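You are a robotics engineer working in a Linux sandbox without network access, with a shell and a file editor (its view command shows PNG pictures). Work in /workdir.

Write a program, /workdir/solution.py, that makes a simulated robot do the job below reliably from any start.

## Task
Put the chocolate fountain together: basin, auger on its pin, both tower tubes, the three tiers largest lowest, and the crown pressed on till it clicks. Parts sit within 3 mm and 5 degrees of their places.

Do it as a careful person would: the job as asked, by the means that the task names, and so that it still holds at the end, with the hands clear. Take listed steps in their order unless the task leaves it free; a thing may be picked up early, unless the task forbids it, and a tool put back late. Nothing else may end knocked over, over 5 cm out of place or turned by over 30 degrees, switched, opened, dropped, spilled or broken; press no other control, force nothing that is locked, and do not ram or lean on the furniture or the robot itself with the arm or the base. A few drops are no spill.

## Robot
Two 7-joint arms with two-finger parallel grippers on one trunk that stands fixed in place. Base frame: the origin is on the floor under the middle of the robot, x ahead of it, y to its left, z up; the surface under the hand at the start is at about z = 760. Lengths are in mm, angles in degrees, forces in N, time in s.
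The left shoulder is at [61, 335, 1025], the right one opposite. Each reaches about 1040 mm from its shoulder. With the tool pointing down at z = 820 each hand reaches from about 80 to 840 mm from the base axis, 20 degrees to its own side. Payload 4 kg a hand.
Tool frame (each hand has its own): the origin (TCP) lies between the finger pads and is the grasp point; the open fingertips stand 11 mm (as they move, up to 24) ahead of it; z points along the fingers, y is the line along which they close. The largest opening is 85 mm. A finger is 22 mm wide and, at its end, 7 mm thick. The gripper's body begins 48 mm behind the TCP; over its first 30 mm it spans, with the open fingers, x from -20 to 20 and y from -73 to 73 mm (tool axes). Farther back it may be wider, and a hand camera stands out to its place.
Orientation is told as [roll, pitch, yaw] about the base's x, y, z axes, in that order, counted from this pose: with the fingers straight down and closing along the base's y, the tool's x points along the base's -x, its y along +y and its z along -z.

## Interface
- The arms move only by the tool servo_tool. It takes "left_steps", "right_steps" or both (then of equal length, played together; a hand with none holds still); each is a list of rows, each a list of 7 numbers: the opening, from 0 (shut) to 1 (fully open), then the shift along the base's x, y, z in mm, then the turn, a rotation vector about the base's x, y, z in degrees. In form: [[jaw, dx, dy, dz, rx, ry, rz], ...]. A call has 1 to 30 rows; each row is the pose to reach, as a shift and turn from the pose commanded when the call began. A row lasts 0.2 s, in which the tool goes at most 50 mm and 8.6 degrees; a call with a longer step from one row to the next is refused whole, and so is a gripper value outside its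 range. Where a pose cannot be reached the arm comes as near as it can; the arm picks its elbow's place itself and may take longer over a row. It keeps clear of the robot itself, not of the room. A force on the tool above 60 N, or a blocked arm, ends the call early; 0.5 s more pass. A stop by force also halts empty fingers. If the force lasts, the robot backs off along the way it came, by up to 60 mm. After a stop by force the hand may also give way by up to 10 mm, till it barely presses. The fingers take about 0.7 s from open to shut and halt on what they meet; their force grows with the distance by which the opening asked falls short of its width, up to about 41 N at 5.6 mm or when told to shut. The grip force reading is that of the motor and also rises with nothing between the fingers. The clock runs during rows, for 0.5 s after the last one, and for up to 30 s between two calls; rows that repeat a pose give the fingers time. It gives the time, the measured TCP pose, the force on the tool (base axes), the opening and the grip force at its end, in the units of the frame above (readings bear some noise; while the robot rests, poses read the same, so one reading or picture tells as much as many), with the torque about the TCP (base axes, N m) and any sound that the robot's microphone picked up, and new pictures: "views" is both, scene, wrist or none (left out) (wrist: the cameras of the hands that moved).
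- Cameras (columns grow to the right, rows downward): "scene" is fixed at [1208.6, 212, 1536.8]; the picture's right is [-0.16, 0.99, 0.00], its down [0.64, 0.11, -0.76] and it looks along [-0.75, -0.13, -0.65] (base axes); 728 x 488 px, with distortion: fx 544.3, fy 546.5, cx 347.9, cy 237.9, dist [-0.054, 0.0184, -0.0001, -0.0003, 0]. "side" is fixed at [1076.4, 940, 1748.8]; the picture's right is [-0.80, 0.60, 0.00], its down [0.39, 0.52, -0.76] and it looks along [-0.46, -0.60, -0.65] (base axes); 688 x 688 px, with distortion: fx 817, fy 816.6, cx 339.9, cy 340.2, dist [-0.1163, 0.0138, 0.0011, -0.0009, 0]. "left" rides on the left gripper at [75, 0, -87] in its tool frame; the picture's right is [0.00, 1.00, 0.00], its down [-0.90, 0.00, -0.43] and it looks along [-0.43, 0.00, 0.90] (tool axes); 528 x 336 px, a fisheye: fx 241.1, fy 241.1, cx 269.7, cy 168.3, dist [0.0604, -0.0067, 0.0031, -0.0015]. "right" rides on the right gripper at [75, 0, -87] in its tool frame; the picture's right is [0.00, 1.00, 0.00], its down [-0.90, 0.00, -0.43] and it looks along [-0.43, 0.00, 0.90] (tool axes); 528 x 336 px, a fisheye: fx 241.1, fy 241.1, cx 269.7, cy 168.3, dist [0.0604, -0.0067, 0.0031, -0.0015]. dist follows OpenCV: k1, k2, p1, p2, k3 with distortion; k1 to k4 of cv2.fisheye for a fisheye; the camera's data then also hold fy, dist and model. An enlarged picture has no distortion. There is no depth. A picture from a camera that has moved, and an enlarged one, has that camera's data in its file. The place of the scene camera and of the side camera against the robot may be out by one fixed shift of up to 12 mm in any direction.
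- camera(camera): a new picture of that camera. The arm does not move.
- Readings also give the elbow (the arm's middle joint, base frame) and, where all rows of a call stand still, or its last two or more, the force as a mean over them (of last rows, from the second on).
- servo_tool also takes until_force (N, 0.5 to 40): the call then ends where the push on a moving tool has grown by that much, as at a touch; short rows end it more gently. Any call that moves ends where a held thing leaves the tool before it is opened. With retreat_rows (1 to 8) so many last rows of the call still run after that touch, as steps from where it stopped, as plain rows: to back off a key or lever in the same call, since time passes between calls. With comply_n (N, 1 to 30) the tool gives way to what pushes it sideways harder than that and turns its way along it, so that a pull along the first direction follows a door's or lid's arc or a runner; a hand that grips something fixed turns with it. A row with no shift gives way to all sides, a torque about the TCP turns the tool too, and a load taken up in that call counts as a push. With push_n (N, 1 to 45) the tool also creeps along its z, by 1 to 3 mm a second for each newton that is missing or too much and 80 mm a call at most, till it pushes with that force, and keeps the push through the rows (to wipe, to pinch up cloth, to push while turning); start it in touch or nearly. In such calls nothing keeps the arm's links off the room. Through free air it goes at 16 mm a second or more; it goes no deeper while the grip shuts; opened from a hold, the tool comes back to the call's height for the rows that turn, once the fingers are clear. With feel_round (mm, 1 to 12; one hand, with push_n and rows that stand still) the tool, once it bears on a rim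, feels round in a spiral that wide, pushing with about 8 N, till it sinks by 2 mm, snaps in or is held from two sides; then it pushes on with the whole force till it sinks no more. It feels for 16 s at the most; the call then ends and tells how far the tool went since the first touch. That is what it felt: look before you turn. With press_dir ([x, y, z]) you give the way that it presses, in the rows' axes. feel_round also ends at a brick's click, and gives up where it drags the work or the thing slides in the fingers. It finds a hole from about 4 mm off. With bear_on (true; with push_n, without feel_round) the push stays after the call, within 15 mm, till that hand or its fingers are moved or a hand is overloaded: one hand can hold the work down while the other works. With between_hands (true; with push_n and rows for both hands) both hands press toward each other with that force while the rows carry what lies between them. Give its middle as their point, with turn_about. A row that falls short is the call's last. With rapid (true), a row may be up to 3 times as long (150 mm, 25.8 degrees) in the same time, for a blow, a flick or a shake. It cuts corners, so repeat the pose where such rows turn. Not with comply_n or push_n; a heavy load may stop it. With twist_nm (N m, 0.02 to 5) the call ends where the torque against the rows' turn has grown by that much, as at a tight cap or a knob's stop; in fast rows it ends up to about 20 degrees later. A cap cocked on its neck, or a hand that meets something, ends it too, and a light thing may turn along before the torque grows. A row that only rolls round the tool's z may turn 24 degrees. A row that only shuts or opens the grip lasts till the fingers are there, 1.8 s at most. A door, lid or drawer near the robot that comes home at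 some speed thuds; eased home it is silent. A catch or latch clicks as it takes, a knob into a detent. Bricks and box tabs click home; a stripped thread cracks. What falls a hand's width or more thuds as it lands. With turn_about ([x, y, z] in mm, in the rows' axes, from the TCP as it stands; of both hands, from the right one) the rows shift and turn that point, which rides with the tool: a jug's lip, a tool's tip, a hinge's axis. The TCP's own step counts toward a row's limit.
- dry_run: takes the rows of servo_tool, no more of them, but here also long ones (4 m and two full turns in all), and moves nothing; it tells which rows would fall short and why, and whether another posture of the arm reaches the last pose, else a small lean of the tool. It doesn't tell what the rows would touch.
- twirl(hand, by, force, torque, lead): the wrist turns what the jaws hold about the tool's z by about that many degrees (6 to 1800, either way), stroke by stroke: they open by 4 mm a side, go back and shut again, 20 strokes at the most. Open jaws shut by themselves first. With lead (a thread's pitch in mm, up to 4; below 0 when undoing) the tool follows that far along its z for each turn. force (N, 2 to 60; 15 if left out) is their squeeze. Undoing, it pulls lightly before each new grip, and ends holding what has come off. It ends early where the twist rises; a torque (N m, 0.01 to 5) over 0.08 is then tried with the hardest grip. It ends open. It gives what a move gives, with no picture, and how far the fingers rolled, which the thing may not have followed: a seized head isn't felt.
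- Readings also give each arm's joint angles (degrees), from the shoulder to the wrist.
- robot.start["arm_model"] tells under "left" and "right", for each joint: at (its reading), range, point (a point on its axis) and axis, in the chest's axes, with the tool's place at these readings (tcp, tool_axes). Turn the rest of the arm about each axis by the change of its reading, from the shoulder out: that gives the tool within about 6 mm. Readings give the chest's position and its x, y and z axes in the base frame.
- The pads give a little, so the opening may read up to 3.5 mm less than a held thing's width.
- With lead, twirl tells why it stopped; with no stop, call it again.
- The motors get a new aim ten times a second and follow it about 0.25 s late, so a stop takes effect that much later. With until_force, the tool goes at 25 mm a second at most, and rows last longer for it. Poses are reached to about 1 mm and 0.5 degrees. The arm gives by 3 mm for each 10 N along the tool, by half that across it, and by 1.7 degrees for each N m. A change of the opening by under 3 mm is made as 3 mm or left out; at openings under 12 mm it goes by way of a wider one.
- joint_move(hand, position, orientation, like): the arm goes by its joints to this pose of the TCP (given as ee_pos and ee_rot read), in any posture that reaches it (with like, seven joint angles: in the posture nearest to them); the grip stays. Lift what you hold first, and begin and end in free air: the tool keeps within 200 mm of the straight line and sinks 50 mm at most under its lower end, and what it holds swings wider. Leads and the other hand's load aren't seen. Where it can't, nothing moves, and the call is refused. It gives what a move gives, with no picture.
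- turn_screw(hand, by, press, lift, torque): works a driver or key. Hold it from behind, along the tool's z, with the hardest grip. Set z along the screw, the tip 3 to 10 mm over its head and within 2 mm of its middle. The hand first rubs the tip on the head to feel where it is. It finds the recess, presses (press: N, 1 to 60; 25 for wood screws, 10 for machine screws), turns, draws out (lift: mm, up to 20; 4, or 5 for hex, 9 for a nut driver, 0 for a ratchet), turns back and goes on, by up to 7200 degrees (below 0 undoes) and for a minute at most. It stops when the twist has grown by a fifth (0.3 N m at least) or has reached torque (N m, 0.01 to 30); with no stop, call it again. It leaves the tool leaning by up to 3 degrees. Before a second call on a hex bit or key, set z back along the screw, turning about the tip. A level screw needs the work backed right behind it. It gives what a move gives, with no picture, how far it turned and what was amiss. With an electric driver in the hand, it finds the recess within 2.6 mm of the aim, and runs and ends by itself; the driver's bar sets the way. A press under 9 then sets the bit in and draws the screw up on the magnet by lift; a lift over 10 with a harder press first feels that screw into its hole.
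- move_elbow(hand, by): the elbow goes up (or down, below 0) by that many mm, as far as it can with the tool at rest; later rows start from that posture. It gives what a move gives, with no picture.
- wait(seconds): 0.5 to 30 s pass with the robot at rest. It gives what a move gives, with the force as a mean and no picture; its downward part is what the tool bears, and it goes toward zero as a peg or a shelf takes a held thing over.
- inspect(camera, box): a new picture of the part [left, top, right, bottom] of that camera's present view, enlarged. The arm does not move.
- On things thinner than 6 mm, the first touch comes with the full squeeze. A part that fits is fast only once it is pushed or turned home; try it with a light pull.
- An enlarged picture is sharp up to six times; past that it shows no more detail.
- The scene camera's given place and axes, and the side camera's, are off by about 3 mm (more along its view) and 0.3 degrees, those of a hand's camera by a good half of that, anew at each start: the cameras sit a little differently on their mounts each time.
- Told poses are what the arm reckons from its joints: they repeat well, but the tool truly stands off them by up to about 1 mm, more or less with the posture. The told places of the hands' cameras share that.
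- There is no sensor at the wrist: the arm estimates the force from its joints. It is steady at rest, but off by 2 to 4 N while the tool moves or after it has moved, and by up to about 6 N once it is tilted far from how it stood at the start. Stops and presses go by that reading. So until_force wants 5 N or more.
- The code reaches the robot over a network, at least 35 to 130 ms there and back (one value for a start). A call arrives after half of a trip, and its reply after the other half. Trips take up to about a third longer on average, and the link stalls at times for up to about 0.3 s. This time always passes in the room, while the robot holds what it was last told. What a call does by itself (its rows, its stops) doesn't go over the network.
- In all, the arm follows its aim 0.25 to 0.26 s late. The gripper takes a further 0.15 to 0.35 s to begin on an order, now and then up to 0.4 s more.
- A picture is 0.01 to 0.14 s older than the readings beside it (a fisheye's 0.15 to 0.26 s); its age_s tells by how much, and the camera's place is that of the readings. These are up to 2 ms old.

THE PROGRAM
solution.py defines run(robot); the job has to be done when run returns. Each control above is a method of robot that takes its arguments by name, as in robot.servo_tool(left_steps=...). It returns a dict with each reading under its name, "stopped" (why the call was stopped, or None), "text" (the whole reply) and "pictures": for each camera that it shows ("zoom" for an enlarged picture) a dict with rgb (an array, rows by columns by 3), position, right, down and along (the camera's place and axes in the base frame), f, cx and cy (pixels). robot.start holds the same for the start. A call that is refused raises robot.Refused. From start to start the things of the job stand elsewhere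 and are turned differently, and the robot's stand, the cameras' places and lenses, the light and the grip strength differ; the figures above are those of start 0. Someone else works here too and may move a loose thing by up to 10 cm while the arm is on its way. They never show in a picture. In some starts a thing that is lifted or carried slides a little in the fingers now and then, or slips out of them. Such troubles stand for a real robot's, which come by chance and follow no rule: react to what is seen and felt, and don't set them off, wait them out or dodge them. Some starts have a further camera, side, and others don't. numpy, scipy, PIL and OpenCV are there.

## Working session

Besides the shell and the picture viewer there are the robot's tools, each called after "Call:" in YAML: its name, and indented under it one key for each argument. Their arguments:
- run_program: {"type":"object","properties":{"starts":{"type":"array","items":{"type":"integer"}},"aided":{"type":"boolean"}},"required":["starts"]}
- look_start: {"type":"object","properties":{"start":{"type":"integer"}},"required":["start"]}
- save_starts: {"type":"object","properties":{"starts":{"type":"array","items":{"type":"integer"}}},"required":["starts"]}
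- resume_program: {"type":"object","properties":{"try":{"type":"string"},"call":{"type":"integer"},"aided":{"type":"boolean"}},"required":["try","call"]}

Start 0 reads:
time: 0.0
left_ee_pos: [436.9, 143.8, 1121.4]
left_ee_rot: [0.1, 0.0, 0.1]
left_force: [0.0, 0.0, 0.0]
left_wrist_torque: [0.0, 0.0, 0.0]
left_grip_width: 85.1
left_finger_force: 0.2
left_joint angles: [6.9, 16.7, -27.5, 74.8, 7.7, 90.3, 146.6]
left_elbow: [177.8, 322.0, 1429.0]
right_ee_pos: [477.4, -259.6, 1058.0]
right_ee_rot: [0.1, -0.1, 0.1]
right_force: [0.0, 0.0, 0.0]
right_wrist_torque: [0.0, 0.0, 0.0]
right_grip_width: 85.1
right_finger_force: 0.1
right_joint angles: [-34.8, 33.9, -76.5, 84.1, 32.9, 87.4, 139.3]
right_elbow: [243.0, -469.0, 1378.0]
chest position: [-0.1, 0.0, 1024.7]
chest axes: [[1.0, 0.0004, 0.0], [-0.0004, 1.0, 0.0], [0.0, 0.0, 1.0]]
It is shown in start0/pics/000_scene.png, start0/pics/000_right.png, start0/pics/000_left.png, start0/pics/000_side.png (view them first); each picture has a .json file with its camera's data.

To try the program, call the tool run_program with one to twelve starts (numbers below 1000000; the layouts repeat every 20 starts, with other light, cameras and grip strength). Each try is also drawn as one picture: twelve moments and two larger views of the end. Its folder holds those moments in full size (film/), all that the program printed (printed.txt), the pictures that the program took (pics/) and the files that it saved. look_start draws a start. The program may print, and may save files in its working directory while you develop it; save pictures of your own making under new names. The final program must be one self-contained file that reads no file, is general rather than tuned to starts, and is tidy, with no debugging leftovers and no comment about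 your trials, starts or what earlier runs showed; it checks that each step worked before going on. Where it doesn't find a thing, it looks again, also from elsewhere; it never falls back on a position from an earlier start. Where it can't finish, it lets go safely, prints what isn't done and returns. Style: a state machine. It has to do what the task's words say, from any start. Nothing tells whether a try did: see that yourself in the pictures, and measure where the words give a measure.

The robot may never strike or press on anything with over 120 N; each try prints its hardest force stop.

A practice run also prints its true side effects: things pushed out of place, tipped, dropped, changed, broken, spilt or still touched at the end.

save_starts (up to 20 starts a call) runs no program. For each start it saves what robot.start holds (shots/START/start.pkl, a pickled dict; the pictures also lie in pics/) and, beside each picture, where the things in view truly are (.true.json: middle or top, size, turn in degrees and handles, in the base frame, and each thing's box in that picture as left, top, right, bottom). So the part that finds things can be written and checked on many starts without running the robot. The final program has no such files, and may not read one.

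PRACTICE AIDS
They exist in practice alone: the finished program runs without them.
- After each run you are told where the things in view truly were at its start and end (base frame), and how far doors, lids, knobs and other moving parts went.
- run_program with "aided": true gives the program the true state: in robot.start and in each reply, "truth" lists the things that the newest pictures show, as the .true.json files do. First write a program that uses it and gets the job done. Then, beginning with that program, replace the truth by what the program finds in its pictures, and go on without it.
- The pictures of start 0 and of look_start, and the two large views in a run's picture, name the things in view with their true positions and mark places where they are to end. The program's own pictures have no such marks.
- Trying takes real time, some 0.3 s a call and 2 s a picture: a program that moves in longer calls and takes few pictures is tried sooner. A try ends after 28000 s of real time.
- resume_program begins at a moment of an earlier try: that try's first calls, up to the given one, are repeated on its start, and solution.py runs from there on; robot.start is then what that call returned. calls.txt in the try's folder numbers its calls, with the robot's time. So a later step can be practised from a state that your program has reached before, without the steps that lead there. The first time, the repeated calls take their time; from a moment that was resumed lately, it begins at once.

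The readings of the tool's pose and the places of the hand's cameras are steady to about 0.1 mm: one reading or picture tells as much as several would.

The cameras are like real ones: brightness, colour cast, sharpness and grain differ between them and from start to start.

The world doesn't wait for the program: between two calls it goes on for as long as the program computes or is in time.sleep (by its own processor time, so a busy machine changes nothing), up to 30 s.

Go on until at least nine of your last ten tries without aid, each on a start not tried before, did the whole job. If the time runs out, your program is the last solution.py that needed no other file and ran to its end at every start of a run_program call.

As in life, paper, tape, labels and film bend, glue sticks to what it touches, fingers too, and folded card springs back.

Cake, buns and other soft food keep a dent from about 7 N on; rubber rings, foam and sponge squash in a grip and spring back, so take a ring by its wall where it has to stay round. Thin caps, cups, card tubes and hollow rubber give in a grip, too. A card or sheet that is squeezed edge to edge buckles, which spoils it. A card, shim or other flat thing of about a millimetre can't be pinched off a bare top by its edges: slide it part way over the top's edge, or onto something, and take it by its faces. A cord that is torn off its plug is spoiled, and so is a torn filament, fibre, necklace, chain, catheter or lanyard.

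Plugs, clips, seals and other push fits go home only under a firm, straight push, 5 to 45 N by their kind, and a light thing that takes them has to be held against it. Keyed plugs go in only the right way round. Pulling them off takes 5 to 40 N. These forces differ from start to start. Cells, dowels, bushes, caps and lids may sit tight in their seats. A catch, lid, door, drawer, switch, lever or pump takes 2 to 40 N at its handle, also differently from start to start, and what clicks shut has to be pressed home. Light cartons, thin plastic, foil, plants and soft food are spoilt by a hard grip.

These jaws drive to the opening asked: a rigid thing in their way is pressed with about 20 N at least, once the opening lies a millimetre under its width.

```bash
cd /workdir; ls -laR . | head -50; cat start0/pics/*.json; nproc; python3 -c "import cv2, scipy, numpy; print(cv2.__version__, scipy.__version__, numpy.__version__)"
```

```text
.:
total 16
drwxr-xr-x  4 agent agent 4096 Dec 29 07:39 .
drwxr-xr-x 22 root  root  4096 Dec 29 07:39 ..
drwxr-xr-x  2 agent agent 4096 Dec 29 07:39 pics
drwxr-xr-x  3 agent agent 4096 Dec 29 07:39 start0

./pics:
total 8
drwxr-xr-x 2 agent agent 4096 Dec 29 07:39 .
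drwxr-xr-x 4 agent agent 4096 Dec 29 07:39 ..

./start0:
total 12
drwxr-xr-x 3 agent agent 4096 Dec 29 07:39 .
drwxr-xr-x 4 agent agent 4096 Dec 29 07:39 ..
drwxr-xr-x 2 agent agent 4096 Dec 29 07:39 pics

./start0/pics:
total 1756
drwxr-xr-x 2 agent agent   4096 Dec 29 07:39 .
drwxr-xr-x 3 agent agent   4096 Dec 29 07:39 ..
-rw-r--r-- 1 agent agent    270 Jan  1  1970 000_left.json
-rw-r--r-- 1 agent agent 267284 Jan  1  1970 000_left.png
-rw-r--r-- 1 agent agent    270 Jan  1  1970 000_right.json
-rw-r--r-- 1 agent agent 282143 Jan  1  1970 000_right.png
-rw-r--r-- 1 agent agent    273 Jan  1  1970 000_scene.json
-rw-r--r-- 1 agent agent 493944 Jan  1  1970 000_scene.png
-rw-r--r-- 1 agent agent    276 Jan  1  1970 000_side.json
-rw-r--r-- 1 agent agent 724443 Jan  1  1970 000_side.png
{"position": [361.9, 142.7, 1209.8], "right": [-0.0025, 1.0, 0.0012], "down": [0.9031, 0.0018, 0.4296], "along": [0.4296, 0.0022, -0.9031], "f": 241.1, "cx": 269.7, "cy": 168.3, "fy": 241.1, "dist": [0.0604, -0.0067, 0.0031, -0.0015], "model": "fisheye", "age_s": 0.177}{"position": [401.3, -259.3, 1145.0], "right": [-0.002, 1.0, 0.0011], "down": [0.9024, 0.0013, 0.4311], "along": [0.4311, 0.0019, -0.9024], "f": 241.1, "cx": 269.7, "cy": 168.3, "fy": 241.1, "dist": [0.0604, -0.0067, 0.0031, -0.0015], "model": "fisheye", "age_s": 0.221}{"position": [1208.6, 212.0, 1536.8], "right": [-0.1641, 0.9864, 0.0], "down": [0.6373, 0.106, -0.7633], "along": [-0.753, -0.1252, -0.6461], "f": 544.3, "cx": 347.9, "cy": 237.9, "fy": 546.5, "dist": [-0.054, 0.0184, -0.0001, -0.0003, 0], "model": "radial", "age_s": 0.08}{"position": [1076.4, 940.0, 1748.8], "right": [-0.7977, 0.6031, 0.0], "down": [0.3942, 0.5213, -0.7569], "along": [-0.4565, -0.6037, -0.6536], "f": 817.0, "cx": 339.9, "cy": 340.2, "fy": 816.6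, "dist": [-0.1163, 0.0138, 0.0011, -0.0009, 0], "model": "radial", "age_s": 0.073}2
4.12.0 1.16.1 2.3.5
```

View /workdir/start0/pics/000_scene.png

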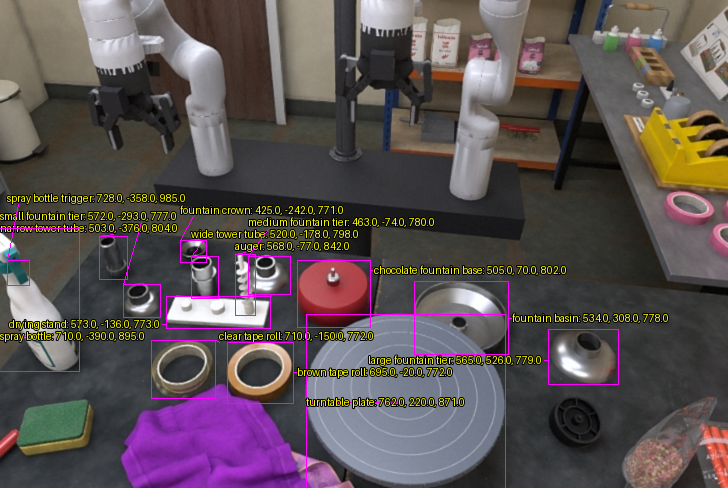

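View /workdir/start0/pics/000_side.png

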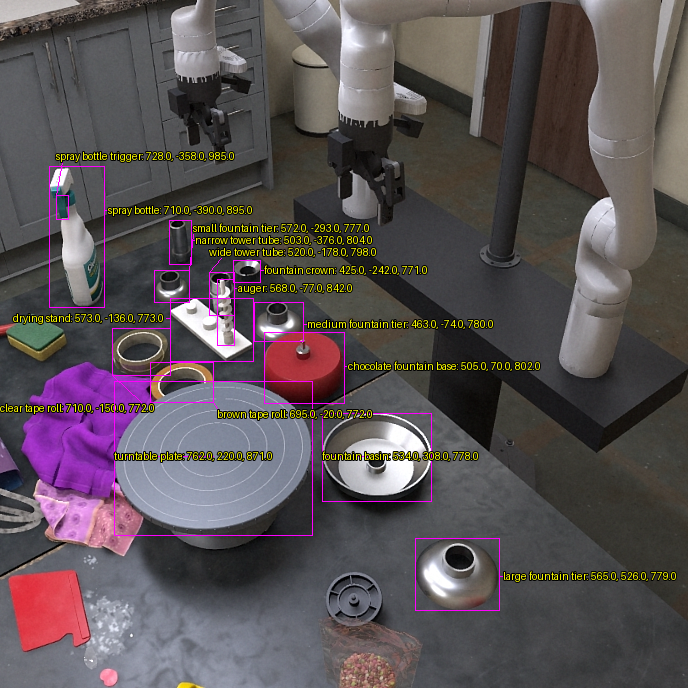

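View /workdir/start0/pics/000_left.png

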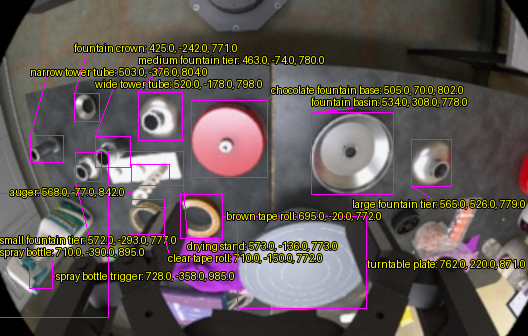

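View /workdir/start0/pics/000_right.png

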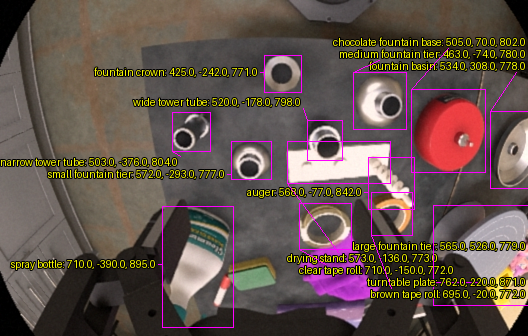

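Call:
save_starts:
  starts: [0,1,2,3,4,5,6,7,8,9,10,11,12,13,14,15,16,17,18,19]

```text
shots/0: start.pkl, pics/000_scene.true.json, pics/000_right.true.json, pics/000_left.true.json, pics/000_side.true.json
shots/1: start.pkl, pics/000_scene.true.json, pics/000_right.true.json, pics/000_left.true.json, pics/000_side.true.json
shots/2: start.pkl, pics/000_scene.true.json, pics/000_right.true.json, pics/000_left.true.json, pics/000_side.true.json
shots/3: start.pkl, pics/000_scene.true.json, pics/000_right.true.json, pics/000_left.true.json, pics/000_side.true.json
shots/4: start.pkl, pics/000_scene.true.json, pics/000_right.true.json, pics/000_left.true.json, pics/000_side.true.json
shots/5: start.pkl, pics/000_scene.true.json, pics/000_right.true.json, pics/000_left.true.json, pics/000_side.true.json
shots/6: start.pkl, pics/000_scene.true.json, pics/000_right.true.json, pics/000_left.true.json, pics/000_side.true.json
shots/7: start.pkl, pics/000_scene.true.json, pics/000_right.true.json, pics/000_left.true.json, pics/000_side.true.json
shots/8: start.pkl, pics/000_scene.true.json, pics/000_right.true.json, pics/000_left.true.json, pics/000_side.true.json
shots/9: start.pkl, pics/000_scene.true.json, pics/000_right.true.json, pics/000_left.true.json, pics/000_side.true.json
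shots/10: start.pkl, pics/000_scene.true.json, pics/000_right.true.json, pics/000_left.true.json, pics/000_side.true.json
shots/11: start.pkl, pics/000_scene.true.json, pics/000_right.true.json, pics/000_left.true.json, pics/000_side.true.json
shots/12: start.pkl, pics/000_scene.true.json, pics/000_right.true.json, pics/000_left.true.json, pics/000_side.true.json
shots/13: start.pkl, pics/000_scene.true.json, pics/000_right.true.json, pics/000_left.true.json, pics/000_side.true.json
shots/14: start.pkl, pics/000_scene.true.json, pics/000_right.true.json, pics/000_left.true.json, pics/000_side.true.json
shots/15: start.pkl, pics/000_scene.true.json, pics/000_right.true.json, pics/000_left.true.json, pics/000_side.true.json
shots/16: start.pkl, pics/000_scene.true.json, pics/000_right.true.json, pics/000_left.true.json, pics/000_side.true.json
shots/17: start.pkl, pics/000_scene.true.json, pics/000_right.true.json, pics/000_left.true.json, pics/000_side.true.json
shots/18: start.pkl, pics/000_scene.true.json, pics/000_right.true.json, pics/000_left.true.json, pics/000_side.true.json
shots/19: start.pkl, pics/000_scene.true.json, pics/000_right.true.json, pics/000_left.true.json, pics/000_side.true.json
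```

```bash
cd /workdir; ls shots/0 shots/0/pics; cat shots/0/pics/000_scene.true.json; python3 -c "
import pickle
d=pickle.load(open('shots/0/start.pkl','rb'))
for k,v in d.items():
    if k=='pictures':
        for c,p in v.items(): print(c,{a:(b if a!='rgb' else b.shape) for a,b in p.items()})
    else: print(k,repr(v))
"
```

```text
shots/0:
pics
start.pkl

shots/0/pics:
000_left.json
000_left.png
000_left.true.json
000_right.json
000_right.png
000_right.true.json
000_scene.json
000_scene.png
000_scene.true.json
000_side.json
000_side.png
000_side.true.json
{"time_s": 0.0, "things": [{"name": "fountain basin", "centre": [534.0, 308.0, 778.0], "size": [165.0, 165.0, 36.0], "yaw": -83.0, "tilt": 0, "foot_top_z": [760.0, 796.0], "box": [414, 281, 508, 354]}, {"name": "auger", "centre": [568.0, -77.0, 842.0], "size": [23.0, 23.0, 140.0], "yaw": -85.0, "tilt": 0, "foot_top_z": [772.0, 912.0], "box": [235, 254, 255, 315]}, {"name": "wide tower tube", "centre": [520.0, -178.0, 798.0], "size": [46.0, 46.0, 76.0], "yaw": -122.0, "tilt": 0, "foot_top_z": [760.0, 836.0], "box": [191, 256, 218, 298]}, {"name": "large fountain tier", "centre": [565.0, 526.0, 779.0], "size": [116.0, 116.0, 38.0], "yaw": -62.0, "tilt": 0, "foot_top_z": [760.0, 798.0], "box": [548, 329, 618, 384]}, {"name": "narrow tower tube", "centre": [503.0, -376.0, 804.0], "size": [38.0, 38.0, 88.0], "yaw": 84.0, "tilt": 0, "foot_top_z": [760.0, 848.0], "box": [99, 236, 127, 279]}, {"name": "medium fountain tier", "centre": [463.0, -74.0, 780.0], "size": [92.0, 92.0, 41.0], "yaw": -86.0, "tilt": 0, "foot_top_z": [760.0, 801.0], "box": [248, 256, 290, 294]}, {"name": "small fountain tier", "centre": [572.0, -293.0, 777.0], "size": [70.0, 70.0, 35.0], "yaw": -89.0, "tilt": 0, "foot_top_z": [760.0, 795.0], "box":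 [123, 284, 160, 317]}, {"name": "fountain crown", "centre": [425.0, -242.0, 771.0], "size": [54.0, 54.0, 22.0], "yaw": -155.0, "tilt": 0, "foot_top_z": [760.0, 782.0], "box": [180, 240, 206, 262]}, {"name": "spray bottle trigger", "centre": [728.0, -358.0, 985.0], "handles": [[732.0, -352.0, 980.0]], "moves": "turns", "axis": [-0.87, 0.5, 0.0], "pivot": [726.0, -362.0, 1008.0], "now": -0.0, "shut_open": [0.0, 20.0], "box": [7, 260, 29, 285]}, {"name": "drying stand", "centre": [573.0, -136.0, 773.0], "size": [184.0, 60.0, 26.0], "yaw": -85.0, "tilt": 0, "foot_top_z": [760.0, 786.0], "box": [166, 296, 270, 328]}, {"name": "spray bottle", "centre": [710.0, -390.0, 895.0], "size": [111.0, 58.0, 270.0], "yaw": -120.0, "tilt": 0, "foot_top_z": [760.0, 1030.0], "box": [-21, 228, 79, 371]}, {"name": "chocolate fountain base", "centre": [505.0, 70.0, 802.0], "size": [140.0, 140.0, 84.0], "yaw": -90.0, "tilt": 0, "foot_top_z": [760.0, 844.0], "box": [297, 260, 370, 327]}, {"name": "clear tape roll", "centre": [710.0, -150.0, 772.0], "size": [100.0, 100.0, 24.0], "yaw": 110.0, "tilt": 0, "foot_top_z": [760.0, 784.0], "box": [151, 340, 215, 398]}, {"name": "turntable plate", "centre": [762.0, 220.0, 871.0], "handles": [[628.0, 220.0, 872.0]], "moves": "turns", "axis": [0.0, 0.0, 1.0], "pivot": [762.0, 220.0, 859.0], "now": -0.0, "shut_open": [0.0, 360.0], "box": [306, 314, 505, 489]}, {"name": "brown tape roll", "centre": [695.0, -20.0, 772.0], "size": [106.0, 106.0, 24.0], "yaw": 110.0, "tilt": 0, "foot_top_z": [760.0, 784.0], "box": [227, 342, 293, 403]}]}stopped None
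text 'time: 0.0\nleft_ee_pos: [436.9, 143.8, 1121.4]\nleft_ee_rot: [0.1, 0.0, 0.1]\nleft_force: [0.0, 0.0, 0.0]\nleft_wrist_torque: [0.0, 0.0, 0.0]\nleft_grip_width: 85.1\nleft_finger_force: 0.2\nleft_joint angles: [6.9, 16.7, -27.5, 74.8, 7.7, 90.3, 146.6]\nleft_elbow: [177.8, 322.0, 1429.0]\nright_ee_pos: [477.4, -259.6, 1058.0]\nright_ee_rot: [0.1, -0.1, 0.1]\nright_force: [0.0, 0.0, 0.0]\nright_wrist_torque: [0.0, 0.0, 0.0]\nright_grip_width: 85.1\nright_finger_force: 0.1\nright_joint angles: [-34.8, 33.9, -76.5, 84.1, 32.9, 87.4, 139.3]\nright_elbow: [243.0, -469.0, 1378.0]\nchest position: [-0.1, 0.0, 1024.7]\nchest axes: [[1.0, 0.0004, 0.0], [-0.0004, 1.0, 0.0], [0.0, 0.0, 1.0]]'
time 0.0
left_ee_pos [436.9, 143.8, 1121.4]
left_ee_rot [0.1, 0.0, 0.1]
left_force [0.0, 0.0, 0.0]
left_wrist_torque [0.0, 0.0, 0.0]
left_grip_width 85.1
left_finger_force 0.2
left_joint angles [6.9, 16.7, -27.5, 74.8, 7.7, 90.3, 146.6]
left_elbow [177.8, 322.0, 1429.0]
right_ee_pos [477.4, -259.6, 1058.0]
right_ee_rot [0.1, -0.1, 0.1]
right_force [0.0, 0.0, 0.0]
right_wrist_torque [0.0, 0.0, 0.0]
right_grip_width 85.1
right_finger_force 0.1
right_joint angles [-34.8, 33.9, -76.5, 84.1, 32.9, 87.4, 139.3]
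right_elbow [243.0, -469.0, 1378.0]
chest position [-0.1, 0.0, 1024.7]
chest axes [[1.0, 0.0004, 0.0], [-0.0004, 1.0, 0.0], [0.0, 0.0, 1.0]]
scene {'position': array([1208.6,  212. , 1536.8]), 'right': array([-0.1641,  0.9864,  0.    ]), 'down': array([ 0.6373,  0.106 , -0.7633]), 'along': array([-0.753 , -0.1252, -0.6461]), 'f': 544.3, 'cx': 347.9, 'cy': 237.9, 'fy': 546.5, 'dist': array([-0.054 ,  0.0184, -0.0001, -0.0003,  0.    ]), 'model': 'radial', 'age_s': 0.08, 'rgb': (488, 728, 3)}
right {'position': array([ 401.3, -259.3, 1145. ]), 'right': array([-0.002 ,  1.    ,  0.0011]), 'down': array([0.9024, 0.0013, 0.4311]), 'along': array([ 0.4311,  0.0019, -0.9024]), 'f': 241.1, 'cx': 269.7, 'cy': 168.3, 'fy': 241.1, 'dist': array([ 0.0604, -0.0067,  0.0031, -0.0015]), 'model': 'fisheye', 'age_s': 0.221, 'rgb': (336, 528, 3)}
left {'position': array([ 361.9,  142.7, 1209.8]), 'right': array([-0.0025,  1.    ,  0.0012]), 'down': array([0.9031, 0.0018, 0.4296]), 'along': array([ 0.4296,  0.0022, -0.9031]), 'f': 241.1, 'cx': 269.7, 'cy': 168.3, 'fy': 241.1, 'dist': array([ 0.0604, -0.0067,  0.0031, -0.0015]), 'model': 'fisheye', 'age_s': 0.177, 'rgb': (336, 528, 3)}
side {'position': array([1076.4,  940. , 1748.8]), 'right': array([-0.7977,  0.6031,  0.    ]), 'down': array([ 0.3942,  0.5213, -0.7569]), 'along': array([-0.4565, -0.6037, -0.6536]), 'f': 817.0, 'cx': 339.9, 'cy': 340.2, 'fy': 816.6, 'dist': array([-0.1163,  0.0138,  0.0011, -0.0009,  0.    ]), 'model': 'radial', 'age_s': 0.073, 'rgb': (688, 688, 3)}
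arm_model {'left': {'at': [6.89, 16.72, -27.52, 74.8, 7.68, 90.32, 146.56], 'range': [[-175.0, 175.0], [-126.0, 126.0], [-175.0, 175.0], [2.0, 145.0], [-175.0, 175.0], [-117.0, 117.0], [-175.0, 175.0]], 'point': [[60.0, 330.0, -128.4], [60.6, 335.3, 0.0], [121.5, 334.4, 201.5], [178.1, 321.9, 403.8], [348.7, 201.9, 405.7], [437.1, 143.5, 406.2], [436.9, 143.5, 238.7]], 'axis': [[0.0, 0.0, -1.0], [0.1199, 0.9928, 0.0], [0.2857, -0.0345, 0.9577], [0.5457, 0.8273, -0.133], [0.8351, -0.5501, 0.0048], [0.5501, 0.8351, 0.0007], [-0.0002, 0.001, -1.0]], 'slides': [False, False, False, False, False, False, False], 'tcp': [436.9, 143.7, 96.7], 'tool_axes': [[-1.0, -0.0011, 0.0002], [-0.0011, 1.0, 0.001], [-0.0002, 0.001, -1.0]]}, 'right': {'at': [-34.81, 33.87, -76.55, 84.05, 32.86, 87.42, 139.33], 'range': [[-175.0, 175.0], [-126.0, 126.0], [-175.0, 175.0], [2.0, 145.0], [-175.0, 175.0], [-117.0, 117.0], [-175.0, 175.0]], 'point': [[60.0, -330.0, -128.4], [56.9, -334.4, 0.0], [149.6, -406.6, 174.7], [242.4, -469.4, 352.8], [396.9, -329.4, 347.3], [477.0, -260.2, 342.8], [477.2, -259.9, 175.3]], 'axis': [[0.0, 0.0, 1.0], [0.5709, 0.8211, 0.0], [-0.4576, 0.3181, -0.8303], [-0.5302, 0.652, 0.542], [-0.7574, -0.6516, 0.0429], [-0.6522, 0.7581, -0.0001], [-0.0017, -0.0013, 1.0]], 'slides': [False, False, False, False, False, False, False], 'tcp': [477.4, -259.7, 33.3], 'tool_axes': [[-1.0, -0.0007, -0.0017], [-0.0007, 1.0, 0.0013], [0.0017, 0.0013, -1.0]]}}
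```

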